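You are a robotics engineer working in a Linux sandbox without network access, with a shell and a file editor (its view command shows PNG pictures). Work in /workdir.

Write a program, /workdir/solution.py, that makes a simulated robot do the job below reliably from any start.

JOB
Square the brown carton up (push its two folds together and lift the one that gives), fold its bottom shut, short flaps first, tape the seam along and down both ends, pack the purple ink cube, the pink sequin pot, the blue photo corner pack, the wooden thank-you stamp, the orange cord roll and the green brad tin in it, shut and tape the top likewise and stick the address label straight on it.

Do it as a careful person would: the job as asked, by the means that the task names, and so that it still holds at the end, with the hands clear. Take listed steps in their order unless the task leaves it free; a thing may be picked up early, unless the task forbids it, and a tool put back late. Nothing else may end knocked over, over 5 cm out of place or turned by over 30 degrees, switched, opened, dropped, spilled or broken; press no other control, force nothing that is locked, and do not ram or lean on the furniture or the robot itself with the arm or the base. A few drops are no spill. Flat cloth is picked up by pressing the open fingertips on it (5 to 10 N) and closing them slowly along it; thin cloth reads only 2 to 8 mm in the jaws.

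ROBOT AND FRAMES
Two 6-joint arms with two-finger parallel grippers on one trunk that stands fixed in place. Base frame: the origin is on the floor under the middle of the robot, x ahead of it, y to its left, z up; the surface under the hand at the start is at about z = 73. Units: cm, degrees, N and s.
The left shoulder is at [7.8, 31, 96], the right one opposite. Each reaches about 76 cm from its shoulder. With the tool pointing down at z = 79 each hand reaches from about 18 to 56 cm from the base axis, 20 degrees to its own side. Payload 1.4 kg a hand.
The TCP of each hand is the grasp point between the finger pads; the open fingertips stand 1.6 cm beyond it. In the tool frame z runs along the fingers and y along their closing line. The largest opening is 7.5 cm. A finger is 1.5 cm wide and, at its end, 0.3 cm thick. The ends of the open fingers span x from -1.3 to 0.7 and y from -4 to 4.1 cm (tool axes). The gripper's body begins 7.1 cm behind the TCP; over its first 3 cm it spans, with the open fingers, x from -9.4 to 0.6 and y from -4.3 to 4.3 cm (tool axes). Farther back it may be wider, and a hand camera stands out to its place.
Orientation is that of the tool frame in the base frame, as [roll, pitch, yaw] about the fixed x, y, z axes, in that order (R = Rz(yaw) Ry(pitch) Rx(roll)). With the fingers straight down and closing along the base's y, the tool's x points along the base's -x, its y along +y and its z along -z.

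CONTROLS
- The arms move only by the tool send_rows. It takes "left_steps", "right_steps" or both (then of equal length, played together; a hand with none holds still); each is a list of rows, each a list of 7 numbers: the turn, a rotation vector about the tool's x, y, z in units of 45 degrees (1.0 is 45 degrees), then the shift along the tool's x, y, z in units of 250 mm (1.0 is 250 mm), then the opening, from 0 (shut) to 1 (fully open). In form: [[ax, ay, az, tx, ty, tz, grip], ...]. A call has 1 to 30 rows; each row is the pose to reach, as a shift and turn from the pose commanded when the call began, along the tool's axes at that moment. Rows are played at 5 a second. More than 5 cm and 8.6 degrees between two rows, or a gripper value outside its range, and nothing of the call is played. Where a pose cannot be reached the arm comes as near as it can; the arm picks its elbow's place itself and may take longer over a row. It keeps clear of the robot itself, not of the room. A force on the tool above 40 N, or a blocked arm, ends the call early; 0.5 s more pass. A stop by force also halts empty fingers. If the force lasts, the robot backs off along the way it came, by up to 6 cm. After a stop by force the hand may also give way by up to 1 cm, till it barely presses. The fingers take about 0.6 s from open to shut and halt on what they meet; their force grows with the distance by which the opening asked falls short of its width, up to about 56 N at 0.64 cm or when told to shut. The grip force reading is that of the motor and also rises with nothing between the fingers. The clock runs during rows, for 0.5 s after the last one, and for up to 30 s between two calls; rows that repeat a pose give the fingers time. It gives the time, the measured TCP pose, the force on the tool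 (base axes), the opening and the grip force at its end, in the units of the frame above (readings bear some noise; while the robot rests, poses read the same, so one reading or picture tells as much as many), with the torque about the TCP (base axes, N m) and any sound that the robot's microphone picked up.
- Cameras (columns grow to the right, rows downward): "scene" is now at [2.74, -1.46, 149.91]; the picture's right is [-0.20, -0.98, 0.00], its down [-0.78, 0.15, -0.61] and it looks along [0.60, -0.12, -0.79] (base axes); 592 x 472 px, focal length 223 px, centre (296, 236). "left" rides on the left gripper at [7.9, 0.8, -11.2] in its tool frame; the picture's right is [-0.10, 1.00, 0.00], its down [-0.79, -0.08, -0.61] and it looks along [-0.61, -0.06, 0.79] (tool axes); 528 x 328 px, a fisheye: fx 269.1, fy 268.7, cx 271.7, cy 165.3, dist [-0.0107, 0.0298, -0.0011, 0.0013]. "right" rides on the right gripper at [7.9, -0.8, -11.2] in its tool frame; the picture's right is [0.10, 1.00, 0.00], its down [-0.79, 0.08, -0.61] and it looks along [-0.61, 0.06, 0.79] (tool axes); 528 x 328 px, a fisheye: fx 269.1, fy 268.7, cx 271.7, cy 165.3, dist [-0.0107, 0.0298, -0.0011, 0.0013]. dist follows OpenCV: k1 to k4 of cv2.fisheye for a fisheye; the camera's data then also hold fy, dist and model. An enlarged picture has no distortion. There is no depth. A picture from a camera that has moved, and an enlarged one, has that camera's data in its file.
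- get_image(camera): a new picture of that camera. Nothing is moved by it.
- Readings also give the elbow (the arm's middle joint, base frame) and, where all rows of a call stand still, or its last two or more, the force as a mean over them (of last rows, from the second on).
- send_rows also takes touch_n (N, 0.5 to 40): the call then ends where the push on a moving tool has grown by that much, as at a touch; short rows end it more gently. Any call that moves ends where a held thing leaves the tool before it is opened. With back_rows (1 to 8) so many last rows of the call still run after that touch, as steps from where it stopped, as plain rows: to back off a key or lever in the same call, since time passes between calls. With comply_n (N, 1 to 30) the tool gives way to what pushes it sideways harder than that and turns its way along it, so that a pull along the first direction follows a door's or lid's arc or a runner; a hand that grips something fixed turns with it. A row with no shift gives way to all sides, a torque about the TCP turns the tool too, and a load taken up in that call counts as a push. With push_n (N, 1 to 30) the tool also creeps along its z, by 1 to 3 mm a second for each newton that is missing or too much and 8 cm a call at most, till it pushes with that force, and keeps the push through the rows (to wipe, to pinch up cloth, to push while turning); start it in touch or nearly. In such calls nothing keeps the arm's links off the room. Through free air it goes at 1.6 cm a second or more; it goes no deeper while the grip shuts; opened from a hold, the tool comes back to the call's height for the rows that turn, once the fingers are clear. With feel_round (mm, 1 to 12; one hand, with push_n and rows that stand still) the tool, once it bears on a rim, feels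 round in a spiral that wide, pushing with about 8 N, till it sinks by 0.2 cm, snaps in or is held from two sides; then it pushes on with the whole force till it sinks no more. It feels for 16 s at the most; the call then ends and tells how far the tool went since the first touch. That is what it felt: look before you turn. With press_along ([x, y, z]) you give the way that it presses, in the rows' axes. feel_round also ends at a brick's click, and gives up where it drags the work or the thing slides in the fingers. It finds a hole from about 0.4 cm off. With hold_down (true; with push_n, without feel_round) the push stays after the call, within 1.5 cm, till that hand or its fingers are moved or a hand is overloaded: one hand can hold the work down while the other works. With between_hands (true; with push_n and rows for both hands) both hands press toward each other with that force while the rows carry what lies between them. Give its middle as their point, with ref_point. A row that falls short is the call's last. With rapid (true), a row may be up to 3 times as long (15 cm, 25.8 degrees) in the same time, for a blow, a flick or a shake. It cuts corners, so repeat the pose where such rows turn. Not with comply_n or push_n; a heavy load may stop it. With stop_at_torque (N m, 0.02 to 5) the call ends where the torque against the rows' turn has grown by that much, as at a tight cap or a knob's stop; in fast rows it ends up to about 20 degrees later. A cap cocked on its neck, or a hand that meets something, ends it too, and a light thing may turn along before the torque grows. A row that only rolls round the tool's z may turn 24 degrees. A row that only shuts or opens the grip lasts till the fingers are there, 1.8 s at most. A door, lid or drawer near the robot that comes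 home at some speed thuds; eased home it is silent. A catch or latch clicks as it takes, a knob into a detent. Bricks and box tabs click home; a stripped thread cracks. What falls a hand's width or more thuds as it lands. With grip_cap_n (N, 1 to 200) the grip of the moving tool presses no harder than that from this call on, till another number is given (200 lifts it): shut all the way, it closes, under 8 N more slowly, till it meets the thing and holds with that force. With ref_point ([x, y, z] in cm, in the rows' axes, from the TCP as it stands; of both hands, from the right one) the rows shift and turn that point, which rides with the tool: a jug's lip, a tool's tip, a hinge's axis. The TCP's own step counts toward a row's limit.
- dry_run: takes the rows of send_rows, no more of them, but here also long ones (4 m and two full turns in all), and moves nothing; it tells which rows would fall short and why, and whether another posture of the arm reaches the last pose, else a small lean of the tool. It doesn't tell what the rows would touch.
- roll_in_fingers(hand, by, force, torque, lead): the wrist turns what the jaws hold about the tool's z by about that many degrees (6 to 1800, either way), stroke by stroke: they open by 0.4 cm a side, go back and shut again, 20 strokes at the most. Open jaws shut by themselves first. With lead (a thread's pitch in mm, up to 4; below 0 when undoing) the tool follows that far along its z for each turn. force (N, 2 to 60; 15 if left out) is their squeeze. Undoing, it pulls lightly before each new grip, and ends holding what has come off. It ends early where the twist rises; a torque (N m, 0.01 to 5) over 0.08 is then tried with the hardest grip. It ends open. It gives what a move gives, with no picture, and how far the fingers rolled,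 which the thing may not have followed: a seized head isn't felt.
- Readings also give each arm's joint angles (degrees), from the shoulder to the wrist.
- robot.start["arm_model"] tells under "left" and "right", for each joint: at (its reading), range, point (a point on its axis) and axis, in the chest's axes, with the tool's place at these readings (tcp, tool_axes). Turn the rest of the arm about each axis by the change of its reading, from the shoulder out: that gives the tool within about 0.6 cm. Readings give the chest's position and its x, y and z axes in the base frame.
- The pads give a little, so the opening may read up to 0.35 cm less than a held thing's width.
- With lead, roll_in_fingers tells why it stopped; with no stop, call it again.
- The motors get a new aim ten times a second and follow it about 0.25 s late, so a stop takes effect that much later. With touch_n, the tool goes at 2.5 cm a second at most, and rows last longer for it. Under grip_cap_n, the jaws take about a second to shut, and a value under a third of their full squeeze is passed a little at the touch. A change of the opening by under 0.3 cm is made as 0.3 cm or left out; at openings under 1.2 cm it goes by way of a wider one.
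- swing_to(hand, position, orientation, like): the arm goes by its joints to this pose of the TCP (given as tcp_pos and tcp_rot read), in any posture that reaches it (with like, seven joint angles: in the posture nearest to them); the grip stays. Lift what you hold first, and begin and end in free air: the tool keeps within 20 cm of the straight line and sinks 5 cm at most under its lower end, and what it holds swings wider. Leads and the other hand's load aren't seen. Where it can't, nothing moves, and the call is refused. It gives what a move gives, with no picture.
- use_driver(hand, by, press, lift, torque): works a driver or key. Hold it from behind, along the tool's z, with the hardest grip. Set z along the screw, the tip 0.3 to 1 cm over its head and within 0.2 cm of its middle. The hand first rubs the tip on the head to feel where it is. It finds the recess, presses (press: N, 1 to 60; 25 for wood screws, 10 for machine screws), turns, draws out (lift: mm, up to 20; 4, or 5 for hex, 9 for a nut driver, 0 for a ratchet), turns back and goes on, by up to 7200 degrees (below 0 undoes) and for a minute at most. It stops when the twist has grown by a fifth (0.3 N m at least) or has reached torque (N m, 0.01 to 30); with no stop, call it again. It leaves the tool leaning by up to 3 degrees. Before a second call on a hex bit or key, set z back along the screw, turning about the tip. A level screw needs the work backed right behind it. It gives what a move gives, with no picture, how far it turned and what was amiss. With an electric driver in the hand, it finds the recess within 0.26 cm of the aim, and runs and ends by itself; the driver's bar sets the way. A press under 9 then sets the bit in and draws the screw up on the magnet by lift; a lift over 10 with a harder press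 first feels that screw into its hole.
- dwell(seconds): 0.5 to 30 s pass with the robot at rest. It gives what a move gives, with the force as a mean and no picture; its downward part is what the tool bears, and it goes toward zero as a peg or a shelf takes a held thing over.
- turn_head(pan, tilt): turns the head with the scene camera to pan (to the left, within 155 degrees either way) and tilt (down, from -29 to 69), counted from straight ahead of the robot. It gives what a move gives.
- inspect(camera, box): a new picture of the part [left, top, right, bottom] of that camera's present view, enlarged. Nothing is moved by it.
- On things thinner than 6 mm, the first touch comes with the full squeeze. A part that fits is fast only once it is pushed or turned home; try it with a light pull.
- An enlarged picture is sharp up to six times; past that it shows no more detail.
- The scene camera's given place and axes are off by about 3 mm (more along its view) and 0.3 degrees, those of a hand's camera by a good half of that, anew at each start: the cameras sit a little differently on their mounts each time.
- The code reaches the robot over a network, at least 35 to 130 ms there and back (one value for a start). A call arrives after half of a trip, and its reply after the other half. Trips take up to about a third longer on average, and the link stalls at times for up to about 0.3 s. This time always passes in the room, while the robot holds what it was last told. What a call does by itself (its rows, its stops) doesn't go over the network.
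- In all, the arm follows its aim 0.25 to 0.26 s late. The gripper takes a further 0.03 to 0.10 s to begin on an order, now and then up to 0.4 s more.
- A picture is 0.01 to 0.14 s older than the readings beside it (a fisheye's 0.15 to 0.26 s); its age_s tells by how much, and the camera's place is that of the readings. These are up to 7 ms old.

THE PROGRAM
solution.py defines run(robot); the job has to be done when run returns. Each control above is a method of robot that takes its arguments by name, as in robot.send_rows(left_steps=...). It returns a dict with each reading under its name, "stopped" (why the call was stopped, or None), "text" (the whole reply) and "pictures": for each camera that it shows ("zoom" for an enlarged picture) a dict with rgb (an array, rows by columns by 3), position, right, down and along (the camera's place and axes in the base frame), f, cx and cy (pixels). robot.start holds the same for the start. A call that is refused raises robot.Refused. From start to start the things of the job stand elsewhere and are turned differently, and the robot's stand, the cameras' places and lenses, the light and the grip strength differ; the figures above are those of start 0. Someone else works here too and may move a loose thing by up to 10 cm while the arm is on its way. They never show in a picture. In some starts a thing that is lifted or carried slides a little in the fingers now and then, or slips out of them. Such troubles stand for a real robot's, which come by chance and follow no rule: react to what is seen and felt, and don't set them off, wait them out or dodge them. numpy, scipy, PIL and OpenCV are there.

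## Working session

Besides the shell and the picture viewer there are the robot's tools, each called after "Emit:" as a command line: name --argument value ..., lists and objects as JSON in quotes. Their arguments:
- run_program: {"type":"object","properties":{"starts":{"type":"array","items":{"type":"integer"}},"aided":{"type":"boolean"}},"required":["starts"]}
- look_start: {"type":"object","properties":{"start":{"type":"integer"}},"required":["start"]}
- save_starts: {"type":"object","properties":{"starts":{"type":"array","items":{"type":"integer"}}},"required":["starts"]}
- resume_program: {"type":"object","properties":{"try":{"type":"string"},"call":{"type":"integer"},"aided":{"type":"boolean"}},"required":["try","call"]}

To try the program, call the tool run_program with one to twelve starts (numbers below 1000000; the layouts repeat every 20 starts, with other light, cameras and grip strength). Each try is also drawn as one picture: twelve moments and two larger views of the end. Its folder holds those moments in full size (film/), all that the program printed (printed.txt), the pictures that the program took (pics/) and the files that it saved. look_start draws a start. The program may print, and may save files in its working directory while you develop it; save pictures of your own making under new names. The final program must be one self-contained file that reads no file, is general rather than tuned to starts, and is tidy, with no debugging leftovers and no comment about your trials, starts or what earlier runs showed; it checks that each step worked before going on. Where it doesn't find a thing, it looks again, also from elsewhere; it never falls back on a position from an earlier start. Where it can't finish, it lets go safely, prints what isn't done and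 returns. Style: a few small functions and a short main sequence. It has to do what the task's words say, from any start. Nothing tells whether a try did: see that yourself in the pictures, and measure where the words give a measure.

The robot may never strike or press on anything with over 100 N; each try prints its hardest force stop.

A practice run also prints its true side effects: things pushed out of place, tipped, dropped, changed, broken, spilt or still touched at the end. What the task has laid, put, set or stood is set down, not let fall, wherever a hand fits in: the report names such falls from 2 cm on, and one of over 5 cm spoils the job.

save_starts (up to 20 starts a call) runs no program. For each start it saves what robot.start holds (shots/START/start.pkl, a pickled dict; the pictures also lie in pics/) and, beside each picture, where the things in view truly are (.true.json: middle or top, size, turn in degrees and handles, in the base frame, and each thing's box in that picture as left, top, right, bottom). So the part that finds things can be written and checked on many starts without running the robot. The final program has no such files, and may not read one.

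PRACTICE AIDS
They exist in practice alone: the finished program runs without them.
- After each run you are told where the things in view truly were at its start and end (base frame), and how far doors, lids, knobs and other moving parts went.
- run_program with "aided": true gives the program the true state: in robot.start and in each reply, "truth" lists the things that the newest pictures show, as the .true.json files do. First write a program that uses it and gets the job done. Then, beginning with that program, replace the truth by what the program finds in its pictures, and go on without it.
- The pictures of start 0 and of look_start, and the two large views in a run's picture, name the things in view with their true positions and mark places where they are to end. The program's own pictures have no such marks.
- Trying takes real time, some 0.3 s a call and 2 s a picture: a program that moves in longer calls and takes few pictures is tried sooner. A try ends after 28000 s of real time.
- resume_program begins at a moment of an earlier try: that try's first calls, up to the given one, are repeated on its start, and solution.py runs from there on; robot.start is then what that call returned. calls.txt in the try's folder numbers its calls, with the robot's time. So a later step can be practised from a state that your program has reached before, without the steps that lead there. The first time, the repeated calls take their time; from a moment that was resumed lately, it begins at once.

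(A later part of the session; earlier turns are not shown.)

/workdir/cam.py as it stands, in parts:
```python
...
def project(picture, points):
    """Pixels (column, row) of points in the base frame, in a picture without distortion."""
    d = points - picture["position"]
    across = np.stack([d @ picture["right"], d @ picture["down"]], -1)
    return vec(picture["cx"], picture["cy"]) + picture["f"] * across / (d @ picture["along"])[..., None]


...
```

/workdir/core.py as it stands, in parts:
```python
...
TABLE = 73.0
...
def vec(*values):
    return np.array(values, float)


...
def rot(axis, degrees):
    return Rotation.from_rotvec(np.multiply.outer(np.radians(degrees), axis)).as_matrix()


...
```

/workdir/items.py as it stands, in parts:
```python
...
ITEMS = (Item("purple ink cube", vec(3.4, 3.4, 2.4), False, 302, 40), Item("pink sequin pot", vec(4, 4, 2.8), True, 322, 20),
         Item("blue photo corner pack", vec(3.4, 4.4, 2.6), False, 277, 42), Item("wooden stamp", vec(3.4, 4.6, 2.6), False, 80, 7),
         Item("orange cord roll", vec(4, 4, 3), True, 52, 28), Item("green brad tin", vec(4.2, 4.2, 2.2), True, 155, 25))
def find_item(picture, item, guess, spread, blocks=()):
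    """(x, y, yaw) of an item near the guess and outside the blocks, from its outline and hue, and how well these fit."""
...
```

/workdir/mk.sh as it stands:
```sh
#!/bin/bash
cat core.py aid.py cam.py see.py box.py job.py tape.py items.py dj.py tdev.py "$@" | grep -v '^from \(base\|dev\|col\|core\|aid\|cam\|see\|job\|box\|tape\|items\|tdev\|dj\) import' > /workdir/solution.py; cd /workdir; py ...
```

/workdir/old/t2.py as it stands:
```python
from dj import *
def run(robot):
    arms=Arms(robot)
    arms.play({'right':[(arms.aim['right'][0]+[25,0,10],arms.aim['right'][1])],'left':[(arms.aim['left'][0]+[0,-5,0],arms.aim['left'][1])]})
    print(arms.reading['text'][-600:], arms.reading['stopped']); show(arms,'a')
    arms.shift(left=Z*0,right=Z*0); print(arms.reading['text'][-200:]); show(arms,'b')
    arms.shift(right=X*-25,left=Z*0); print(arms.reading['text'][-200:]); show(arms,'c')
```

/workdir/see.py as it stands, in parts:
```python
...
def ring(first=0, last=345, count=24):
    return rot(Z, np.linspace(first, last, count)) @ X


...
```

```bash
cd /workdir && cat tape.py items.py
```

```text
from job import *


# ---------------------------------------------------------------- the tape gun

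WORKING_GRIP, GRIP_PLACE = rot(Y, -18) @ DOWN @ rot(Z, 180), vec(-5.2, -1.7, 2.7)
GUN_PARTS = ((3.7, .85, 5.8), (13.5, -4.5, 2.8), (-10, -1.7, 1.8), (-14, -1.7, 1.8))
FIRST_TILT, FAR_TILT = 12, -44


def in_hand(point, grip=WORKING_GRIP):
    """A point of the gun in the frame of the tool that holds it."""
    return grip.T @ (point - GRIP_PLACE)


def at_gun(gun, grip):
    """The right hand's poses above the handle of a lying gun and round it."""
    origin, axes = gun
    return [(origin + axes @ (GRIP_PLACE - back * grip @ Z), axes @ grip) for back in (6, 0)]


def take_gun(job, grip):
    """Take the gun by its handle, close to the roll, and lift it."""
    arms = job.arms
    for _ in range(4):
        above, down = at_gun(job.locate_gun(), grip)
        job.travel("right", above, .8)
        arms.settle({"right": above})
        arms.shift(1.5, right=down[0] - above[0])
        arms.jaws(right=0)
        note("gun", arms.opening("right"))
        if 1.8 < arms.opening("right") < 2.7 and arms.shift(1, right=4 * Z) and arms.shift(1.5, right=4 * Z):
            job.room.gun = None
            arms.load["right"] = [(*in_hand(vec(x, y, 2.85), grip), radius) for x, y, radius in GUN_PARTS]
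            return
        arms.jaws(right=.8)
        arms.shift(right=5 * Z)
        job.park("right")
    raise Failed("the tape gun does not stay in the hand")


def lay_gun(job, grip, gun):
    arms = job.arms
    above, (p, axes) = at_gun(gun, grip)
    job.travel("right", (p + 8 * Z, axes), 0)
    arms.play({"right": [(p + 2 * Z, axes)]}, 1.5)
    arms.play({"right": [(p, axes)]}, .5)
    arms.jaws(right=.7)
    arms.play({"right": [above]}, 1.5)
    job.room.gun, arms.load["right"] = gun, ()
    job.park("right")


def move_gun(job, goal):
    """Set the gun elsewhere on the table, by a grip that leaves the wrist room to turn."""
    def poses(pitch):
        return at_gun(job.room.gun, tool(pitch=pitch)) + at_gun(goal, tool(pitch=pitch))

    grip = tool(pitch=easiest("right", ((18, 24, 30, 36),), poses, .8, job.blocks()[:1], lambda pitch: pitch / 3)[0])
    take_gun(job, grip)
    lay_gun(job, grip, goal)


def gun_stand(job):
    """A free place where the wrist can take the gun by the working grip."""
    things = [job.room.card, *job.taping_place(LYING).blocks()]

    def gun(x, y, yaw):
        return vec(job.room.edge + x, y, TABLE), rot(Z, yaw)

    def poses(*place):
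        return at_gun(gun(*place), WORKING_GRIP) + at_gun(gun(*place), tool(pitch=24))

    def crowding(*place):
        origin, axes = gun(*place)
        parts = np.array(GUN_PARTS)
        return max(0, 9 - clearance(origin + parts * (1, 1, 0) @ axes.T + 3 * Z, parts[:, 2], things)) * 8

    return gun(*easiest("right", (range(8, 21, 3), range(-64, -47, 2), range(25, 61, 5)), poses, .8, BODY, crowding))


# ---------------------------------------------------------------- taping

def press_top(job, spot, axes, grip, force):
    """Press the left fingertips on a spot of the shut carton's top."""
    arms, carton = job.arms, job.carton
    p, _ = placed(carton.at(*spot, carton.top), axes, CORNER)
    job.travel("left", (p + 3 * Z, axes), grip)
    arms.settle({"left": (p + 1.5 * Z, axes)})
    p, push = arms.aim["left"][0] - 1.5 * Z, 0
    for _ in range(8):
        arms.play({"left": [braced("left", p, axes, (-push * Z, CORNER))]}, 1)
        note("press", push, arms.aim["left"][0] - p, arms.point("left", CORNER) - carton.at(*spot, carton.top), arms.force("left"), brief())
        if abs(arms.force("left")[2] - force) < 2:
            return
        push += np.clip(.7 * (force - arms.force("left")[2]), -5, 7)


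def release(job, by):
    arms = job.arms
    p, axes = arms.pose("left")
    arms.play({"left": [(p + Z, axes), (p + by, axes)]}, 1.5)


def hold_seam(job):
    """While the right finger keeps the flaps down, set the left fingertips astride the seam; then free the right hand."""
    arms, carton = job.arms, job.carton
    release(job, carton.axes @ vec(0, 3, 5))

    def poses(twist, lean):
        return [placed(carton.at(0, 5.5, carton.top), tool(carton.yaw + twist, -lean, 0, 90), CORNER)]

    _, axes = poses(*easiest("left", ((0, 10, 20, 30), range(34, 63, 4)), poses, .35, job.blocks(), lambda twist, lean: twist / 3 + lean / 4))[0]
    press_top(job, (0, 5.5), axes, .35, 22)
    p, axes = arms.aim["right"]
    arms.play({"right": [(p + carton.axes @ vec(-1, -3, 4), rot(Y, -15) @ axes)]}, 1.5)
    job.park("right")
    job.locate(job.carton, 2)


def gun_pose(carton, y, z, tilt, roller=in_hand(ROLLER), grip=WORKING_GRIP):
    """The right hand's pose for the roller's middle at y and z over the seam, the gun's nose tilted ahead."""
    axes = carton.axes @ rot(X, tilt) @ np.column_stack([-Z, -Y, -X]) @ grip
    return placed(carton.at(0, y, carton.top + z), axes, roller)


def steady(job):
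    """Hold the carton down by its far flap, beside the way that the right arm takes to the left end."""
    carton = job.carton
    way = [gun_pose(carton, *station) for station in
           ((-2, 1.25, FIRST_TILT), (4, 1.25, -15), (10, 1.25, FAR_TILT), (13.5, 1.5, FAR_TILT), (12.6, -5, FAR_TILT), (12.6, -5, -28))]
    blocks = job.blocks() + [carton.box((-3, -11, 0), (3, 14, 30))] + arm_blocks("right", way, spare=4)

    def poses(y, azimuth, elevation, roll):
        return [placed(carton.at(5.5, y, carton.top + .2), tool(azimuth, 0, 90 - elevation, roll), TIP)]

    options = (3, 6, 8.5), range(-140, -49, 10), range(20, 61, 8), range(-180, 180, 30)
    best = easiest("left", options, poses, 0, blocks, lambda y, azimuth, elevation, roll: -elevation / 5 + y / 3, room=2)
    press_top(job, (5.5, best[0]), poses(*best)[0][1], 0, 18)


class Roller:
    """The gun's roller, led along the seam with a chosen force, which the soft arm's stretch provides."""

    def __init__(self, job):
        self.job, self.arms = job, job.arms
        self.at, self.grip, self.sag, self.rips = in_hand(ROLLER), WORKING_GRIP, np.zeros(3), 0

    def look(self):
        """See where the gun truly is, for the wrist's readings are some degrees off."""
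        p, axes = self.arms.pose("right")
        gun_axes = axes @ self.grip.T
        origin = p + axes @ self.at - gun_axes @ ROLLER
        picture = self.job.eye.look(corners(origin + gun_axes @ vec(7, -1, 2.85), (11, 9, 6), gun_axes))
        try:
            origin, gun_axes = find_held_gun(picture, origin, gun_axes)
        finally:
            seen_gun(self, picture, origin, gun_axes)
        self.at, self.grip = (origin + gun_axes @ ROLLER - p) @ axes, gun_axes.T @ axes

    def go(self, y, z, tilt, push=(0, 0), drag=(0, 0)):
        """Go to y and z over the seam; how far from there the roller came to rest, in the carton's axes."""
        arms, carton = self.arms, self.job.carton
        p, axes = gun_pose(carton, y, z, tilt, self.at, self.grip)
        push, drag = carton.axes @ vec(0, *push), carton.axes @ vec(0, *drag)
        pose = braced("right", p + self.sag, axes, (push + drag, self.at), (4.2 * Z, in_hand(vec(2, .3, 2.85))))
        if not arms.play({"right": [pose]}, 1.2, 5):
            raise Failed("the tape gun was stopped")
        error = arms.point("right", self.at) - p - axes @ self.at
        across = push * (error @ push) / max(push @ push, 1e-6)
        if np.linalg.norm(across) < 1.5:
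            self.sag = self.sag - np.clip(.6 * (error - across), -.5, .5)
        self.rips += arms.heard("rip")
        note(round(y, 1), round(z, 1), "err", error @ carton.axes, "true", true_roller(self), "F", ((arms.force("right") + 4.2 * Z) @ carton.axes).round(), *extra(arms.reading), brief()[:32])
        return error @ carton.axes


def tape_seam(job):
    """Run the gun up the right end, along the seam and down the left end, and cut the tape."""
    roller, end = Roller(job), LONG / 2 + CARD + ROLLER_RADIUS
    job.travel("right", gun_pose(job.carton, -14.5, 3, FIRST_TILT), 0)
    roller.go(-15, 2, FIRST_TILT)
    roller.look()
    for y, push in ((-15, 0), (-14, 0), (-end, 2), (-end, 5)):
        error = roller.go(y, -4.8, FIRST_TILT, (push, 0))
    roller.at = roller.at - error[1] * job.carton.axes @ Y @ job.arms.pose("right")[1]
    for z in np.arange(-4.8, -.4, .8):
        roller.go(-end, z, FIRST_TILT, (6, 0))
    for y, z, push in ((-end, 0, (2, 0)), (-end, 2.8, (0, 0)), (-9.8, 2.8, (0, 0)), (-9.8, 1.25, (0, -3)), (-9.8, 1.25, (0, -7))):
        roller.go(y, z, FIRST_TILT, push, (.7, 0))
    for y in np.arange(-8.6, -1, 1.4):
        roller.go(y, 1.25, FIRST_TILT, (0, -7), (1.5, 0))
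    release(job, job.carton.axes @ vec(0, 6, 5))
    steady(job)
    for y in np.arange(-.6, 10.5, 1.2):
        roller.go(y, 1.25, np.interp(y, (-2, 10), (FIRST_TILT, FAR_TILT)), (0, -7), (1.5, 0))
    for y, z, push in ((10.8, 1.25, (0, -2)), (11.5, 2.2, (0, 0)), (14, 2, (0, 0)), (14, -.7, (0, 0)), (end, -.7, (-3, 0)), (end, -.7, (-6, 0))):
        roller.go(y, z, FAR_TILT, push)
    for z in np.arange(-1.4, -5.1, -.7):
        roller.go(end, z, FAR_TILT, (-6, 0))
    for tilt in range(FAR_TILT + 4, -20, 4):
        roller.go(end, z, tilt, (-6, 0))
        if job.arms.heard("snap"):
            break
    for y, z in ((end + .5, z), (end + 3, z), (end + 3, 4)):
        roller.go(y, z, FAR_TILT + 6)
    release(job, job.carton.axes @ vec(3, 3, 4))
from tape import *


# ---------------------------------------------------------------- packing

Item = collections.namedtuple("Item", "name size round hue chroma")
ITEMS = (Item("purple ink cube", vec(3.4, 3.4, 2.4), False, 302, 40), Item("pink sequin pot", vec(4, 4, 2.8), True, 322, 20),
         Item("blue photo corner pack", vec(3.4, 4.4, 2.6), False, 277, 42), Item("wooden stamp", vec(3.4, 4.6, 2.6), False, 80, 7),
         Item("orange cord roll", vec(4, 4, 3), True, 52, 28), Item("green brad tin", vec(4.2, 4.2, 2.2), True, 155, 25))


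def find_item(picture, item, guess, spread, blocks=()):
    """(x, y, yaw) of an item near the guess and outside the blocks, from its outline and hue, and how well these fit."""
    rgb = cv2.GaussianBlur(picture["rgb"].astype(np.float32), (0, 0), .8) / 255
    light, a, b = cv2.cvtColor(rgb, cv2.COLOR_RGB2LAB).transpose(2, 0, 1)
    colour = a + 1j * b
    grey = colour[(light > 25) & (np.abs(colour) < 14)]
    colour = (colour - np.median(grey.real) - 1j * np.median(grey.imag)) * np.exp(-1j * np.radians(item.hue))
    likeness = np.clip(2 * colour.real / item.chroma - .8, 0, 1) * np.exp(-(colour.imag / (np.abs(colour) / 6 + 3)) ** 2)
    outward = ring() if item.round else np.repeat(vec(-X, Y, X, -Y), 6, 0)
    along = 0 if item.round else np.cross(Z, outward) * np.tile(np.linspace(-.8, .8, 6), 4)[:, None]
    outline = (outward + along) * item.size / 2

    def score(poses, coarseness):
        turns, feet = rot(Z, -poses[:, 2]), poses * (1, 1, 0) + (TABLE + .2) * Z
        points, normals = feet[:, None] + outline @ turns, outward @ turns
        sight = unit(picture["position"] - points)
        points += ((sight * normals).sum(-1, keepdims=True) < 0) * item.size[2] * Z
        across = unit(np.cross(np.cross(Z, normals), sight)) * np.sign(sight[..., 2:]) * .8 * coarseness
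        inner, outer = (project(picture, points + s * across) for s in (-1, 1))
        steps = [(sample(image, inner) - sample(image, outer)) / size for image, size in ((light, 25), (a, 14), (b, 14))]
        hue = (sample(likeness, inner) - sample(likeness, outer)).mean(1)
        return (np.tanh(np.linalg.norm(steps, axis=0)).mean(1) + hue) / 2 - (clearance(feet[:, None], 1, blocks) < 0 if blocks else 0)

    return search(score, vec(*guess[:2], 0), (spread, spread, 90), 2000 + 400 * spread, 14)


def locate_item(job, item, guess):
    """Look for the item near the guess, then all over the table; (x, y, yaw), or None."""
    elsewhere = [*job.carton.blocks(), block(job.room.gun[0], (14, 7, 5), job.room.gun[1])]
    for middle, spread in ((guess, 13), (vec(job.room.edge + 16, 12), 24), (vec(job.room.edge + 16, -28), 24)):
        picture = job.eye.look(corners(vec(*middle[:2], TABLE), (spread + 3, spread + 3, 2)))
        place, fit = find_item(picture, item, middle, spread, elsewhere)
        note(item.name, place, fit * 100, thing(item.name.split()[0]))
        if fit > .46:
            return place
    return None


def round_item(job, item, place, turn, pitch):
    """A hand's poses above a standing item and with the fingertips round it."""
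    tray, half, across, _ = job.room.tray
    top = vec(*place[:2], TABLE + item.size[2])
    top[2] += .4 * (np.abs((top - tray) @ across)[:2] < half[:2] + 1).all()
    p, axes = placed(top - Z, tool(place[2] + turn, 0, pitch), vec(-.5, 0, .9))
    return [(p + 5 * Z, axes), (p, axes)]


def wide_for(width):
    return min(1.0, (width + 2.6) / 7.5)


def best_grasp(job, hand, item, place):
    """The turn and the pitch with which the hand best takes the item, and how hard that is."""
    def poses(*grasp):
        return round_item(job, item, place, *grasp)

    grip, blocks = wide_for(item.size[1]), job.blocks()
    grasp = easiest(hand, (range(-180, 180, 15 if item.round else 90), range(-10, 41, 5)), poses, grip, blocks,
                    lambda turn, pitch: abs(pitch) / 2 + (not item.round and turn % 180 == 0) * 8 * (item.size[1] - item.size[0]))
    return grasp, hardship(hand, [poses(*grasp)], grip, blocks)[0]


def take_item(job, hand, item, place):
    """Hover over the item, see it by the hand's camera, grip and lift it; its middle and axes in the hand, or None."""
    arms, grip = job.arms, wide_for(item.size[1])
    (turn, pitch), _ = best_grasp(job, hand, item, place)
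    above, _ = round_item(job, item, place, turn, pitch)
    job.travel(hand, above, grip)
    arms.settle({hand: above}, .4)
    picture = arms.call("inspect", camera=hand, box=[130, 20, 410, 300])["pictures"]["zoom"]
    seen, fit = find_item(picture, item, place, 2.5)
    note("hover", seen, fit * 100, thing(item.name.split()[0]))
    pickle.dump((picture, item.name, place), open(f"item{CALLS[0]}.pkl", "wb"))
    if fit < .46:
        return None
    seen[2] = place[2] + (0 if item.round else wrap(seen[2] - place[2], 90))
    above, (p, axes) = round_item(job, item, seen, turn, pitch)
    sag = arms.aim[hand][0] - arms.pose(hand)[0]
    arms.play({hand: [(above[0] + sag - 2 * Z, axes)]}, 1.5)
    if arms.play({hand: [(p + sag, axes)]}, touch_n=9):
        arms.settle({hand: (p, axes)}, .25)
        arms.play({hand: [(*arms.aim[hand], 0)] * 7}, grip_cap_n=22)
    arms.shift(1.5, **{hand: 5 * Z})
    note("took", arms.opening(hand), thing(item.name.split()[0]))
    if holding(arms, hand):
        middle = (vec(*seen[:2], p[2] + 1 - item.size[2] / 2 - .9) - p) @ axes
        arms.load[hand] = [(*middle, 2.8)]
        return middle, axes.T @ rot(Z, seen[2])
    return None


def holding(arms, hand):
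    return arms.grip[hand] == 0 and arms.opening(hand) > 1.7


def set_item(job, hand, item, held, spot, axes, height):
    """From this height, lower the held item until it stands on the spot, let go and rise; whether it was set there."""
    arms, (middle, turned) = job.arms, held
    p = spot - (axes @ middle - np.abs(axes @ turned)[2] @ item.size / 2 * Z) * Z
    job.travel(hand, (p + height * Z, axes), 0)
    arms.settle({hand: (p + height * Z, axes)}, .2)
    above = arms.aim[hand]
    if holding(arms, hand):
        arms.play({hand: [(above[0] - (height + 1.5) * Z, axes)]}, touch_n=6)
        note("set", arms.pose(hand)[0] - p, arms.force(hand), thing(item.name.split()[0]), brief())
    arrived = holding(arms, hand) and arms.pose(hand)[0][2] < p[2] + 1.2
    if arrived:
        arms.jaws(**{hand: (arms.opening(hand) + 1.2) / 7.5})
    arms.shift(1, **{hand: 3 * Z})
    arms.play({hand: [above]}, 2)
    note("left it", thing(item.name.split()[0]), *extra(arms.reading))
    if not holding(arms, hand):
        arms.load[hand] = ()
    return arrived


def relay_place(job, item):
    """A free place on the table from which the right hand takes an item easily."""
    things = job.blocks()[1:]

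    def poses(x, y, yaw):
        return round_item(job, item, (x, y, 0), yaw, 5)

    def crowding(x, y, yaw):
        return 30 * max(0, 1.5 - clearance(vec((x, y, TABLE)), 3, things)) + np.hypot(x - 6, y - 30) / 3 + abs(yaw) / 5

    options = np.arange(max(28, job.room.edge + 4.5), 52, 1.5), range(-12, 13, 2), range(-30, 46, 15)
    return vec(*easiest("right", options, poses, .95, job.blocks(), crowding))


def hand_over(job, item, place):
    """With the left hand, bring the item to where the right one reaches it."""
    goal = relay_place(job, item)
    held = take_item(job, "left", item, place)
    if held:
        upright = held[1].T
        upright = rot(Z, -heading(upright @ Y) + 90) @ upright

        def poses(yaw):
            return [(vec(*goal[:2], TABLE + z), rot(Z, yaw) @ upright) for z in (2, 7)]

        yaws = range(-180, 180, 15) if item.round else (goal[2], goal[2] + 180)
        axes = poses(*easiest("left", (yaws,), poses, .75, job.blocks()))[0][1]
        while holding(job.arms, "left"):
            set_item(job, "left", item, held, vec(*goal[:2], TABLE), axes, 5)
    job.park("left")
    return goal if held else place


def put_in(job, item, held, slot):
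    """Set the held item on the carton's floor: near the far wall or the near one, and leaning toward the end it is to go to."""
    carton, (x, y) = job.carton, slot
    axes = carton.axes @ rot(Y, -20 if x > 0 else -4) @ rot(X, y * 3.6) @ tool(roll=90 * np.sign(y))
    return set_item(job, "right", item, held, carton.at(x, y, .8), axes, 20)


def pack(job, item, slot):
    place = job.room.tray[0]
    for _ in range(8):
        place = locate_item(job, item, place)
        if place is None:
            break
        if best_grasp(job, "right", item, place)[1] > 20:
            place = hand_over(job, item, place)
            continue
        job.locate(job.carton)
        held = take_item(job, "right", item, place)
        done = held and put_in(job, item, held, slot)
        job.park("right")
        if done:
            return
    raise Failed(f"the {item.name} is not packed")


SLOTS = (3.2, 6.3), (-1.5, -6.3), (-1.5, 3.8), (3.2, -3.8), (3.2, 1.2), (-1.5, -1.2)
```

```bash
cd /workdir && cat aid.py dj.py tdev.py t2.py
```

```text
from core import *
import glob, os, re, json, pickle
np.set_printoptions(precision=2, suppress=True, linewidth=170)
CALLS=[0]
def note(*a):
    print(f'[{CALLS[0]}]', *[(np.round(x,1) if isinstance(x,(float,np.ndarray)) else x) for x in a])
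def check_rows(rows):
    for h,r in rows.items():
        q,m=inverse(h,np.array([x[0] for x in r]),np.array([x[1] for x in r]))
        if m[1:].min()<.4: note('REACH',h,m.argmin(),len(m),r[m.argmin()][0],q[m.argmin()].round())
_call=Arms.call
TRUTH={}
AIMS={}; LAST={}
def _c(self,name,**k):
    r=_call(self,name,**k); CALLS[0]+=1
    if r.get('stopped') or 'out of reach' in r.get('text',''): AIMS[CALLS[0]]=({h:self.pose(h) for h in HANDS},dict(self.grip))
    else: AIMS[CALLS[0]]=(dict(self.aim),dict(self.grip))
    j=LAST.get('job')
    if j and hasattr(j,'carton'): c=j.carton; AIMS[CALLS[0]]+=(pickle.dumps(((*c.foot[:2],c.yaw,c.stance,c.flaps,c.skew),j.room.__dict__,self.load)),)
    if CALLS[0]%1==0: pickle.dump(AIMS,open('aims.pkl','wb'))
    if r.get('truth'): TRUTH.update({t['name']:t for t in r['truth']}); TRUTH['_now']={t['name']:t for t in r['truth']}
    return r
Arms.call=_c
def start_no(): return int(re.findall(r'start(\d+)',os.getcwd())[-1])
def state(tag=''):
    s=[]
    for k,t in TRUTH.get('_now',{}).items():
        if 'carton' in k:
            n=''.join(w[0] for w in k.split()[2:]) or 'C'
            if n=='i': pass
            elif 'now' in t:
                if abs(t['now'])>1.5 and n not in('bw','rw','lw'): s.append(f"{n}={t['now']:.0f}")
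            else: s.append(f"C{t['centre']} yaw{t['yaw']:.0f} tilt{t['tilt']}")
    note(tag,' '.join(s),'w',wall_angle())
def show(arms,tag,*hands,at=np.zeros(3)):
    for h in hands or HANDS:
        p,R=arms.pose(h); pc,Rc=arms.aim[h]
        note(tag,h[0],arms.point(h,at),'err',p-pc,'rerr',Rotation.from_matrix(R@Rc.T).as_rotvec(degrees=True),'F',arms.force(h),'o',arms.opening(h))
def wall_angle():
    T=TRUTH['_now']
    for k in ('left','right'):
        if f'brown carton {k} wall' in T: return T[f'brown carton {k} wall']['now']
    return 180-T['brown carton back wall']['now'] if 'brown carton back wall' in T else 90.0
def extra(r):
    return [l for l in r['text'].split('\n') if not re.match(r'(time_s|left|right|chest|head pan|truth|stops so|\s*$|\s*[\[{])',l)]
def true_gun(t,guess):
    c,h=vec(*t['centre']),vec(*t['handles'][0])
    def res(v):
        R=Rotation.from_rotvec(v).as_matrix()@guess
        return np.r_[(R@vec(-9.2,-1.7,0)-(h-c))*10,wrap(heading(R@X)-t['yaw'])*np.linalg.norm(R[:2,0])*2,np.degrees(np.arccos(R[2,2]))-t['tilt'],v*3]
    R=Rotation.from_rotvec(optimize.least_squares(res,np.zeros(3)).x).as_matrix()@guess
    return c-R@vec(0,0,2.9),R
from items import *
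def true_carton(stance):
    T=TRUTH['_now']; t=T['brown carton']; yaw=wrap(t['yaw']+90,180); C=rot(Z,yaw)
    o=np.array(t['centre'])+C@rot(Y,90*max(0,stance-1))@[0,0,7.65]
    return Carton(o[0],o[1],yaw,stance)
def seen(job,picture,guess,fit):
    c=job.carton; T=TRUTH.get('_now',{}); e=''
    if 'brown carton' in T: t=true_carton(c.stance); e=vec(*(c.foot-t.foot)[:2],c.yaw-t.yaw); state()
    note('carton',c.foot[:2],c.yaw,'skew',c.skew,c.flaps.round(),'fit',fit*100,'moved',vec(*(c.foot-guess.foot)[:2],c.yaw-guess.yaw),'err',e)
    pickle.dump(dict(pic=picture,truth=T,stance=c.stance,flaps=tuple(guess.flaps),guess=(*guess.foot[:2],guess.yaw)),open(f'look{CALLS[0]}.pkl','wb'))
def true_roller(r):
    T=TRUTH.get('_now',{})
    if 'teal tape gun' not in T or 'brown carton' not in T: return ''
    o,R=true_gun(T['teal tape gun'],r.arms.pose('right')[1]@r.grip.T); c=true_carton(r.job.carton.stance)
    return (o+R@ROLLER-c.at(0,0,c.top))@c.axes
def seen_gun(r,picture,origin,axes):
    c=r.job.carton; note('roller seen',(origin+axes@ROLLER-c.at(0,0,c.top))@c.axes,'true',true_roller(r))
    pickle.dump(dict(pic=picture,pose=r.arms.pose('right'),truth=TRUTH.get('_now')),open(f'gun{CALLS[0]}.pkl','wb'))
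class Dev(Job):
    def __init__(s,robot,run=None,resume=False):
        LAST['job']=s
        if resume:
            s.arms=Arms(robot)
            d=pickle.load(open(f'/workdir/rooms/{start_no()}.pkl','rb')); s.room=Room.__new__(Room)
            s.eye=Eye.__new__(Eye); s.eye.arms=s.arms; s.eye.whole=d['whole']
            TRUTH['_now']={t['name']:t for t in robot.start.get('truth') or []}
            CALLS[0]=resume
            AIMS.update({k:v for k,v in pickle.load(open(glob.glob(f'/workdir/runs/{run}_*/aims.pkl')[0],'rb')).items() if k<=resume})
            s.arms.aim,s.arms.grip=map(dict,AIMS[resume][:2])
            c,s.room.__dict__,s.arms.load=pickle.loads(AIMS[resume][2])
            s.carton=Carton(*c) if len(c)>5 else Carton(*c[:4],SHUT if c[4] else OPEN)
        else:
            Job.__init__(s,robot)
            pickle.dump(dict(room=s.room.__dict__,whole=s.eye.whole),open(f'/workdir/rooms/{start_no()}.pkl','wb'))
    def look(s): s.eye.look(corners(s.carton.at(0,0,11),(13,14,12))); state()
from dj import *
def brief():
    T=TRUTH['_now']; t=T.get('brown carton',{})
    return f"C{t.get('centre')} {t.get('yaw')} {t.get('tilt')} "+' '.join(f"{k.split()[2][0]}{t['now']:.0f}" for k,t in T.items() if 'flap' in k and k.split()[2] in('front','back') and t['now']>5)
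def thing(word):
    return ' '.join(f"{t.get('centre')} yaw {t.get('yaw')} tilt {t.get('tilt')} z {t.get('foot_top_z')}" for k,t in TRUTH['_now'].items() if word in k)
from tdev import *
def run(robot):
    job=Dev(robot,'086',258)
    for item,slot in zip(ITEMS,SLOTS):
        pack(job,item,slot)
    job.look()
    job.travel('right',(job.carton.at(5,0,28),tool(job.carton.yaw,0,15)),1); job.arms.call('get_image',camera='right')
```

```bash
cd /workdir && sed -i 's/(spread, spread, 90), 2000 + 400 \* spread, 14)/(spread, spread, 90), int(2000 + 400 * spread), 14)/; s/seen, fit = find_item(picture, item, place, 2.5)/seen, fit = find_item(picture, item, place, 4)/' items.py && ./mk.sh t2.py && cat last.sh mont.py
```

```text
#!/bin/bash
# last.sh run cols scale : montage of the zoom pictures taken after the resume point
d=$(ls -d /workdir/runs/$1_*|head -1); n=${4:-4}
python3 /workdir/mont.py /tmp/m.png $2 $3 $(ls $d/pics/*.png | tail -$n)
import sys, numpy as np
from PIL import Image, ImageDraw
out=sys.argv[1]; cols=int(sys.argv[2]); sc=float(sys.argv[3]); fs=sys.argv[4:]
ims=[Image.open(f).convert('RGB') for f in fs]
ims=[i.resize((int(i.width*sc),int(i.height*sc)),Image.LANCZOS) for i in ims]
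w=max(i.width for i in ims); h=max(i.height for i in ims)
rows=(len(ims)+cols-1)//cols
M=Image.new('RGB',(w*cols,h*rows))
for k,i in enumerate(ims):
    ImageDraw.Draw(i).text((3,3),fs[k].split('/')[-1][:-4],fill=(0,255,0))
    M.paste(i,(k%cols*w,k//cols*h))
M.save(out)
```

Emit:
resume_program --try "086_start1" --call 258 --aided true

```text
start 1: the program ran to its end; ended at 822 s after 133 calls; force stops 0; side effects: none; picture: runs/088_start1/film.png
truly, at the start (base frame, cm): brown carton middle [41.7, -12.7, 73.2], turned -106.0 degrees; purple ink cube middle [35.2, 30.9, 74.6], turned -102.0 degrees; brown carton inside top [37.4, -11.5, 80.8], turned -106.0 degrees; pink sequin pot middle [34.1, 23.4, 74.8], turned -97.0 degrees; blue photo corner pack middle [33.0, 15.9, 74.7], turned -101.0 degrees; wooden thank-you stamp middle [42.7, 29.8, 74.7], turned -96.0 degrees; orange cord roll middle [41.6, 22.3, 74.9], turned -100.0 degrees; green brad tin middle [40.5, 14.8, 74.5], turned -95.0 degrees; address label middle [55.6, 11.2, 80.5], turned -80.0 degrees; brown carton left bottom flap middle [34.5, -7.0, 73.8], turned to 0.0 degrees (shut 90.0, open 0.0); brown carton front bottom flap middle [33.2, -10.2, 73.2], turned to 0.0 degrees (shut 90.0, open 0.0); brown carton left wall middle [42.7, -9.3, 73.8], turned to 2.0 degrees (shut 90.0, open 0.0); brown carton back bottom flap middle [29.0, -24.6, 74.1], turned to 0.0 degrees (shut 90.0, open 0.0); supplies tray middle [37.9, 22.8, 73.5], turned -98.0 degrees; brown carton back wall middle [37.5, -27.1, 74.1], turned to 178.0 degrees (shut 90.0, open 0.0); brown carton left top flap middle [50.8, -11.7, 73.8], turned to 0.0 degrees (shut 90.0, open 0.0)
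truly, at the end (base frame, cm): brown carton middle [48.2, -23.2, 78.2], turned -82.0 degrees; purple ink cube middle [42.6, -17.7, 74.9], turned -77.0 degrees; brown carton inside top [40.6, -24.2, 73.8], turned -82.0 degrees; pink sequin pot middle [36.7, -31.3, 75.7], turned -151.0 degrees; blue photo corner pack middle [37.6, -20.4, 75.0], turned 95.0 degrees; wooden thank-you stamp middle [44.8, -27.0, 75.0], turned 7.0 degrees; orange cord roll middle [43.6, -21.4, 75.1], turned 149.0 degrees; green brad tin middle [39.2, -26.6, 74.7], turned -97.0 degrees; address label middle [55.6, 11.2, 80.5], turned -80.0 degrees; brown carton front top flap middle [48.2, -23.2, 87.1], turned to 1.0 degrees (shut 90.0, open 0.0); brown carton right top flap middle [42.2, -35.4, 86.7], turned to 1.2 degrees (shut 90.0, open 0.0); brown carton back top flap middle [33.0, -25.6, 87.1], turned to -0.9 degrees (shut 90.0, open 0.0); brown carton left top flap middle [39.0, -13.2, 86.7], turned to -1.4 degrees (shut 90.0, open 0.0); brown carton right wall middle [42.2, -35.4, 78.2], turned to 88.9 degrees (shut 90.0, open 0.0); brown carton back wall middle [33.0, -25.6, 78.2], turned to 91.1 degrees (shut 90.0, open 0.0); brown carton left wall middle [39.0, -13.3, 78.2], turned to 88.9 degrees (shut 90.0, open 0.0)
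truly, parts that move: brown carton left bottom flap turns from 90 (shut) to 0 (open) degrees: 0 at the start, 0 to 90 on the way, 89.9 at the end; brown carton front bottom flap turns from 90 (shut) to 0 (open) degrees: 0 at the start, 0 to 90.3 on the way, 90.2 at the end; brown carton left wall turns from 90 (shut) to 0 (open) degrees: 2 at the start, 2 to 88.9 on the way, 88.9 at the end; brown carton back bottom flap turns from 90 (shut) to 0 (open) degrees: 0 at the start, 0 to 90.2 on the way, 90.1 at the end; brown carton back wall turns from 90 (shut) to 0 (open) degrees: 178 at the start, 91.1 to 178 on the way, 91.1 at the end; brown carton left top flap turns from 90 (shut) to 0 (open) degrees: 0 at the start, -2.5 to 0 on the way, -1.4 at the end; window handle turns from 0 (shut) to 90 (open) degrees: 0 at the start, 0 to 0 on the way, 0 at the end; brown carton back top flap turns from 90 (shut) to 0 (open) degrees: 0.3 at the start, -0.9 to 0.3 on the way, -0.9 at the end
TOPPED stopped in row 3 (left hand): the force on the tool changed by as much as was asked; the commanded pose now lies on the row's line, as far along as the tool got
[332] set [ 0.3 -0.1  0. ] [ 1.7 -0.6  1.1] [31.1, 8.3, 74.3] yaw 0.0 tilt 1 z [73.0, 75.7] C[48.7, -23.6, 78.2] -84.0 90 b90
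[335] left it [31.1, 8.3, 74.3] yaw 0.0 tilt 0 z [73.0, 75.6]
[337] wooden stamp [30.3  8.1 24.2] 47.9 [31.1, 8.3, 74.3] yaw 0.0 tilt 0 z [73.0, 75.6]
[337] easiest right (90, 0) margin 28.0 gap 1.8
[338]  C[48.7, -23.6, 78.2] yaw-84 tilt90 w 88.9
[338] carton [ 40.4 -24.8] 6.9 skew 0.4 [ 1.  0. -2.  4.] fit 87.6 moved [-0.4  0.   0.3] err [-0.7 -0.4  0.9]
[338] easiest right (90, 0) margin 28.0 gap 1.8
[341] hover [30.7  7.9 88.4] 56.9 [31.1, 8.3, 74.3] yaw 0.0 tilt 0 z [73.0, 75.6]
[346] took 4.6 [31.0, 8.4, 79.0] yaw 1.0 tilt 0 z [77.7, 80.4]
[349] set [ 0.1  0.3 -1.4] [ 0.  -0.7  1.7] [44.4, -27.3, 75.6] yaw 9.0 tilt 24 z [73.3, 78.0] C[48.7, -23.6, 78.2] -84.0 90 f90 b90
[352] left it [44.9, -27.4, 75.0] yaw 4.0 tilt 13 z [73.3, 76.7]
[355] orange cord roll [41.1 22.1  3.7] 82.3 [41.7, 22.3, 74.9] yaw -100.0 tilt 0 z [73.4, 76.4]
[355] easiest right (30, 40) margin 20.0 gap 1.3
[356]  C[48.7, -23.6, 78.2] yaw-84 tilt90 w 88.9
[356] carton [ 40.4 -24.8] 7.3 skew 1.0 [2. 1. 1. 4.] fit 86.9 moved [-0.   0.   0.4] err [-0.7 -0.4  1.3]
[356] easiest right (30, 40) margin 20.0 gap 1.3
[359] hover [41.7 22.9 83.8] 52.3 [41.7, 22.3, 74.9] yaw -100.0 tilt 0 z [73.4, 76.4]
[363] took 3.9 [41.2, 22.9, 79.5] yaw -99.0 tilt 0 z [77.9, 81.0]
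[366] set [ 0.1  0.5 -1.3] [-2.5  0.9  3.7] [43.5, -22.7, 76.2] yaw 159.0 tilt 49 z [73.4, 79.0] C[48.7, -23.6, 78.2] -84.0 90 f90 b90
[369] left it [44.0, -21.7, 75.1] yaw 148.0 tilt 7 z [73.3, 77.0]
[371] green brad tin [40.1 14.7 -4.9] 87.1 [40.6, 14.8, 74.5] yaw -95.0 tilt 0 z [73.4, 75.6]
[371] easiest right (105, 30) margin 23.0 gap 1.6
[372]  C[48.7, -23.6, 78.2] yaw-84 tilt90 w 88.9
[372] carton [ 40.4 -24.9] 6.9 skew 1.4 [4. 1. 1. 4.] fit 87.2 moved [ 0.1 -0.1 -0.3] err [-0.6 -0.5  0.9]
[372] easiest right (105, 30) margin 23.0 gap 1.6
[375] hover [40.  15.2 49.3] 75.5 [40.6, 14.8, 74.5] yaw -95.0 tilt 0 z [73.4, 75.6]
[381] took 4.1 [39.9, 15.1, 78.4] yaw -95.0 tilt 1 z [77.2, 79.5]
[383] set [-0.2  0.1 -1.5] [-0.8 -0.2  1.4] [39.2, -26.0, 75.7] yaw -103.0 tilt 37 z [73.2, 78.2] C[48.6, -23.5, 78.2] -83.0 90 b90 f90
[386] left it [39.2, -26.6, 74.7] yaw -97.0 tilt 6 z [73.3, 76.0]
[389]  C[48.2, -23.2, 78.2] yaw-82 tilt90 w 88.9
```

```bash
cd /workdir && cut -c1-200 runs/088_start1/printed.txt | head -75; ls runs/088_start1/pics | tail -8
```

```text
[259] purple ink cube [ 34.5  30.9 -12.5] 51.3 [35.2, 30.9, 74.6] yaw -102.0 tilt 0 z [73.4, 75.8]
[259] easiest right (90, 40) margin -16.0 gap 0.6
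[259] easiest right (np.float64(30.3), 8, 0) margin 34.0 gap 1.5
[259] easiest left (-90, 0) margin 22.0 gap 1.7
[261] hover [35.3 29.7 76.4] 49.2 [35.2, 27.9, 74.6] yaw -101.0 tilt 0 z [73.4, 75.8]
[265] took 3.4 [34.7, 27.8, 79.3] yaw -99.0 tilt 0 z [78.1, 80.5]
[265] easiest left (np.float64(0.0),) margin 47.0 gap 2.1
[269] STOPPED stopped in row 3 (left hand): the force on the tool changed by as much as was asked; the commanded pose now lies on the row's line, as far along as the tool got
[269] set [-0.2 -0.2  0.2] [0.3 1.1 0.5] [32.9, 8.3, 74.3] yaw 4.0 tilt 2 z [73.0, 75.5] C[49.3, -23.9, 78.2] -85.0 90 b90
[272] left it [32.9, 8.3, 74.2] yaw 4.0 tilt 0 z [73.0, 75.4]
[274] purple ink cube [32.2  8.1  4.2] 79.2 [32.9, 8.3, 74.2] yaw 4.0 tilt 0 z [73.0, 75.4]
[274] easiest right (0, 0) margin 25.0 gap 1.9
[275]  C[49.3, -23.9, 78.2] yaw-85 tilt90 rbf=90 w 88.9
[275] carton [ 41.1 -25. ] 5.7 skew 0.6 [ 0.  1. -2.  5.] fit 86.4 moved [-0.9 -0.  -1.3] err [-0.6 -0.4  0.7]
[275] easiest right (0, 0) margin 25.0 gap 1.9
[278] hover [32.7  8.4  1.7] 78.9 [32.9, 8.3, 74.2] yaw 4.0 tilt 0 z [73.0, 75.4]
[283] took 3.4 [33.0, 8.5, 79.0] yaw 4.0 tilt 0 z [77.8, 80.2]
[285] STOPPED stopped in row 8 (right hand): the force on the tool changed by as much as was asked; the commanded pose now lies on the row's line, as far along as the tool got
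[285] set [-0.1  0.2 -0.3] [ 1.   0.5 -1. ] [43.6, -18.5, 76.0] yaw -74.0 tilt 31 z [73.7, 78.3] C[49.2, -23.8, 78.2] -85.0 90 f90 b90
[288] left it [43.6, -18.3, 74.9] yaw -80.0 tilt 0 z [73.7, 76.1]
[290] pink sequin pot [33.6 23.3 88.7] 75.6 [34.1, 23.4, 74.8] yaw -97.0 tilt 0 z [73.4, 76.2]
[290] easiest right (-30, 30) margin 16.0 gap 1.5
[291]  C[49.2, -23.8, 78.2] yaw-85 tilt90 rbf=90 w 88.9
[291] carton [ 41.  -24.9] 5.8 skew 0.6 [ 1.  1. -3.  4.] fit 86.0 moved [-0.1  0.1  0.1] err [-0.5 -0.4  0.8]
[291] easiest right (-30, 30) margin 16.0 gap 1.5
[294] hover [  34.    23.4 -172.1] 66.9 [34.1, 23.4, 74.8] yaw -97.0 tilt 0 z [73.4, 76.2]
[298] took 3.9 [34.0, 23.6, 79.6] yaw -97.0 tilt 0 z [78.1, 81.0]
[301] set [-0.  -0.1 -1.4] [-1.4  0.1  0.9] [40.4, -31.2, 76.4] yaw -50.0 tilt 54 z [73.5, 79.3] C[49.2, -23.8, 78.2] -85.0 90 b90 f90
[304] left it [40.6, -29.8, 75.7] yaw -1.0 tilt 88 z [72.9, 78.5]
[307] blue photo corner pack [ 32.4  15.7 -11.4] 69.2 [33.0, 15.9, 74.7] yaw -101.0 tilt 0 z [73.4, 76.0]
[307] easiest right (90, 15) margin 21.0 gap 1.7
[308]  C[49.0, -23.7, 78.2] yaw-84 tilt90 rbf=90 w 88.9
[308] carton [ 40.7 -24.9] 6.5 skew 0.3 [ 2.  0. -2.  4.] fit 86.7 moved [-0.3  0.   0.7] err [-0.7 -0.4  0.5]
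[308] easiest right (90, 15) margin 21.0 gap 1.7
[311] hover [33.1 16.4 75.3] 51.6 [33.0, 15.9, 74.7] yaw -101.0 tilt 0 z [73.4, 76.0]
[315] took 3.3 [33.1, 15.9, 79.4] yaw -103.0 tilt 3 z [78.0, 80.8]
[318] set [ 0.  -0.4 -1.2] [-0.3 -0.6 -0.4] [38.6, -21.3, 75.7] yaw 101.0 tilt 24 z [73.5, 77.9] C[49.0, -23.7, 78.2] -84.0 90 b90 f90
[321] left it [38.3, -20.7, 75.0] yaw 99.0 tilt 0 z [73.7, 76.3]
[323] wooden stamp [42.2 29.9 -6.5] 88.7 [42.7, 29.8, 74.7] yaw -96.0 tilt 0 z [73.4, 76.0]
[323] easiest right (90, 40) margin -52.0 gap 0.8
[323] easiest right (np.float64(30.3), 8, 0) margin 34.0 gap 1.5
[323] easiest left (-90, 0) margin 28.0 gap 1.9
[325] hover [42.9 29.4 -7.2] 89.4 [42.7, 29.8, 74.7] yaw -96.0 tilt 0 z [73.4, 76.0]
[329] took 3.4 [42.7, 29.8, 79.3] yaw -97.0 tilt 1 z [78.0, 80.7]
[329] easiest left (np.float64(0.0),) margin 47.0 gap 2.1
[332] STOPPED stopped in row 3 (left hand): the force on the tool changed by as much as was asked; the commanded pose now lies on the row's line, as far along as the tool got
[332] set [ 0.3 -0.1  0. ] [ 1.7 -0.6  1.1] [31.1, 8.3, 74.3] yaw 0.0 tilt 1 z [73.0, 75.7] C[48.7, -23.6, 78.2] -84.0 90 b90
[335] left it [31.1, 8.3, 74.3] yaw 0.0 tilt 0 z [73.0, 75.6]
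[337] wooden stamp [30.3  8.1 24.2] 47.9 [31.1, 8.3, 74.3] yaw 0.0 tilt 0 z [73.0, 75.6]
[337] easiest right (90, 0) margin 28.0 gap 1.8
[338]  C[48.7, -23.6, 78.2] yaw-84 tilt90 w 88.9
[338] carton [ 40.4 -24.8] 6.9 skew 0.4 [ 1.  0. -2.  4.] fit 87.6 moved [-0.4  0.   0.3] err [-0.7 -0.4  0.9]
[338] easiest right (90, 0) margin 28.0 gap 1.8
[341] hover [30.7  7.9 88.4] 56.9 [31.1, 8.3, 74.3] yaw 0.0 tilt 0 z [73.0, 75.6]
[346] took 4.6 [31.0, 8.4, 79.0] yaw 1.0 tilt 0 z [77.7, 80.4]
[349] set [ 0.1  0.3 -1.4] [ 0.  -0.7  1.7] [44.4, -27.3, 75.6] yaw 9.0 tilt 24 z [73.3, 78.0] C[48.7, -23.6, 78.2] -84.0 90 f90 b90
[352] left it [44.9, -27.4, 75.0] yaw 4.0 tilt 13 z [73.3, 76.7]
[355] orange cord roll [41.1 22.1  3.7] 82.3 [41.7, 22.3, 74.9] yaw -100.0 tilt 0 z [73.4, 76.4]
[355] easiest right (30, 40) margin 20.0 gap 1.3
[356]  C[48.7, -23.6, 78.2] yaw-84 tilt90 w 88.9
[356] carton [ 40.4 -24.8] 7.3 skew 1.0 [2. 1. 1. 4.] fit 86.9 moved [-0.   0.   0.4] err [-0.7 -0.4  1.3]
[356] easiest right (30, 40) margin 20.0 gap 1.3
[359] hover [41.7 22.9 83.8] 52.3 [41.7, 22.3, 74.9] yaw -100.0 tilt 0 z [73.4, 76.4]
[363] took 3.9 [41.2, 22.9, 79.5] yaw -99.0 tilt 0 z [77.9, 81.0]
[366] set [ 0.1  0.5 -1.3] [-2.5  0.9  3.7] [43.5, -22.7, 76.2] yaw 159.0 tilt 49 z [73.4, 79.0] C[48.7, -23.6, 78.2] -84.0 90 f90 b90
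[369] left it [44.0, -21.7, 75.1] yaw 148.0 tilt 7 z [73.3, 77.0]
[371] green brad tin [40.1 14.7 -4.9] 87.1 [40.6, 14.8, 74.5] yaw -95.0 tilt 0 z [73.4, 75.6]
[371] easiest right (105, 30) margin 23.0 gap 1.6
[372]  C[48.7, -23.6, 78.2] yaw-84 tilt90 w 88.9
[372] carton [ 40.4 -24.9] 6.9 skew 1.4 [4. 1. 1. 4.] fit 87.2 moved [ 0.1 -0.1 -0.3] err [-0.6 -0.5  0.9]
[372] easiest right (105, 30) margin 23.0 gap 1.6
[375] hover [40.  15.2 49.3] 75.5 [40.6, 14.8, 74.5] yaw -95.0 tilt 0 z [73.4, 75.6]
[381] took 4.1 [39.9, 15.1, 78.4] yaw -95.0 tilt 1 z [77.2, 79.5]
[383] set [-0.2  0.1 -1.5] [-0.8 -0.2  1.4] [39.2, -26.0, 75.7] yaw -103.0 tilt 37 z [73.2, 78.2] C[48.6, -23.5, 78.2] -83.0 90 b90 f90
[386] left it [39.2, -26.6, 74.7] yaw -97.0 tilt 6 z [73.3, 76.0]
422_zoom.json
422_zoom.png
425_zoom.json
425_zoom.png
440_zoom.json
440_zoom.png
442_right.json
442_right.png
```

View /workdir/runs/088_start1/film.png

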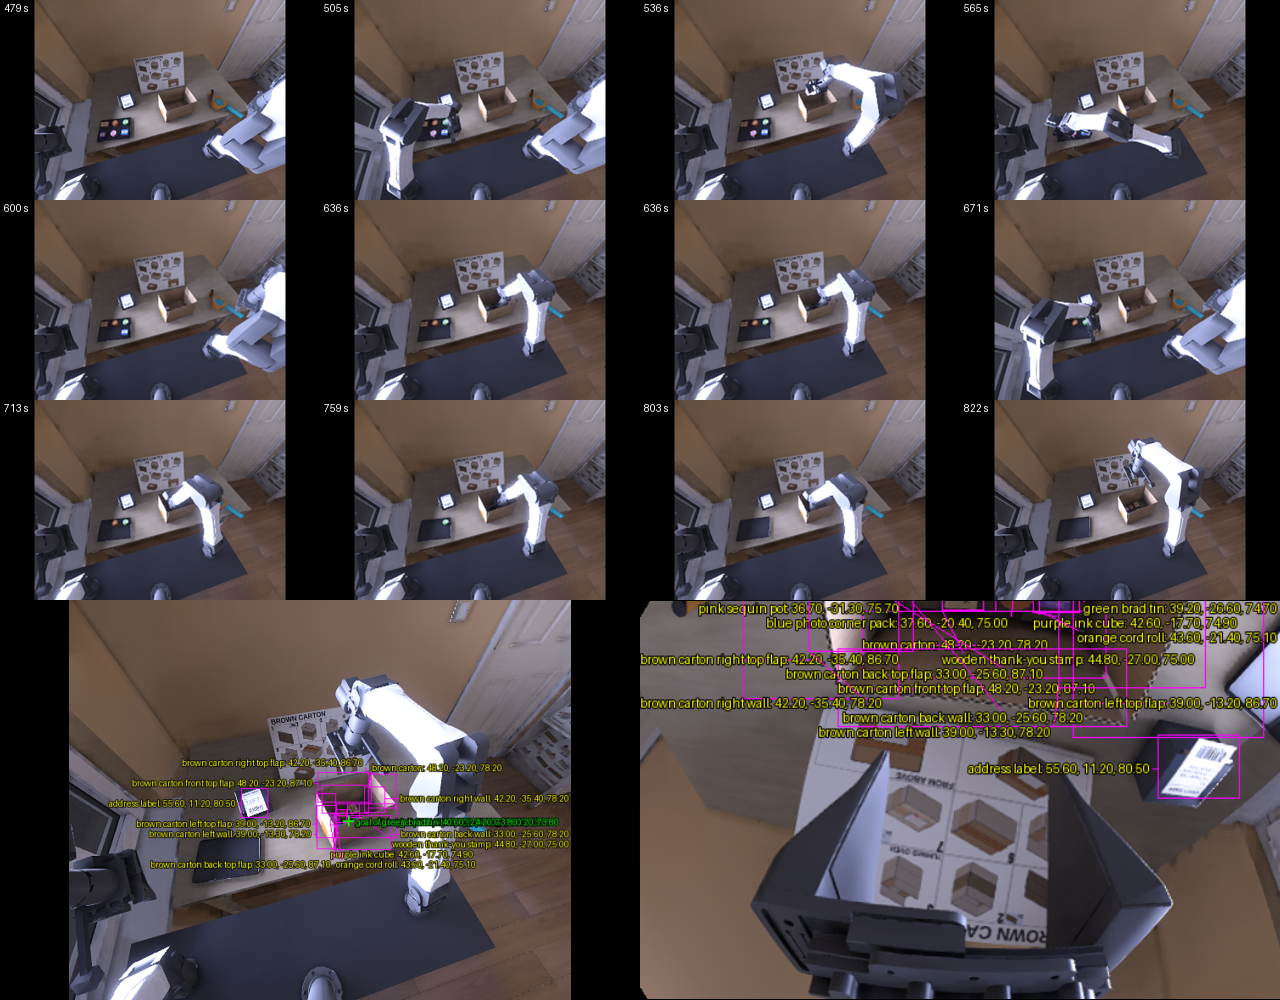

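```bash
cd /workdir && cat > v6.py <<'E'
import sys,glob,pickle
from tdev import *
from PIL import Image
ims=[]
for f in sorted(glob.glob(f'runs/{sys.argv[1]}_*/item*.pkl')):
    pic,name,place=pickle.load(open(f,'rb'))
    item=[i for i in ITEMS if i.name==name][0]
    seen,fit=find_item(pic,item,place,4)
    im=np.ascontiguousarray(pic['rgb'])
    for z in (.2,.2+item.size[2]):
        o=ring()*item.size/2 if item.round else vec((1,1,0),(1,-1,0),(-1,-1,0),(-1,1,0))*item.size/2
        pts=project(pic,vec(*seen[:2],TABLE+z)+o@rot(Z,-seen[2]))
        cv2.polylines(im,[pts.astype(np.int32)],True,(0,255,0),1)
    cv2.putText(im,f'{fit:.2f} {f[-7:-4]}',(5,20),0,.7,(255,255,0),2)
    ims.append(cv2.resize(im,(320,320*im.shape[0]//im.shape[1])))
while len(ims)%4: ims.append(ims[0]*0)
Image.fromarray(np.vstack([np.hstack(ims[i:i+4]) for i in range(0,len(ims),4)])).save('/tmp/m.png')
print(pic['rgb'].shape)
E
python3 v6.py 088
```

```text
(528, 528, 3)
```

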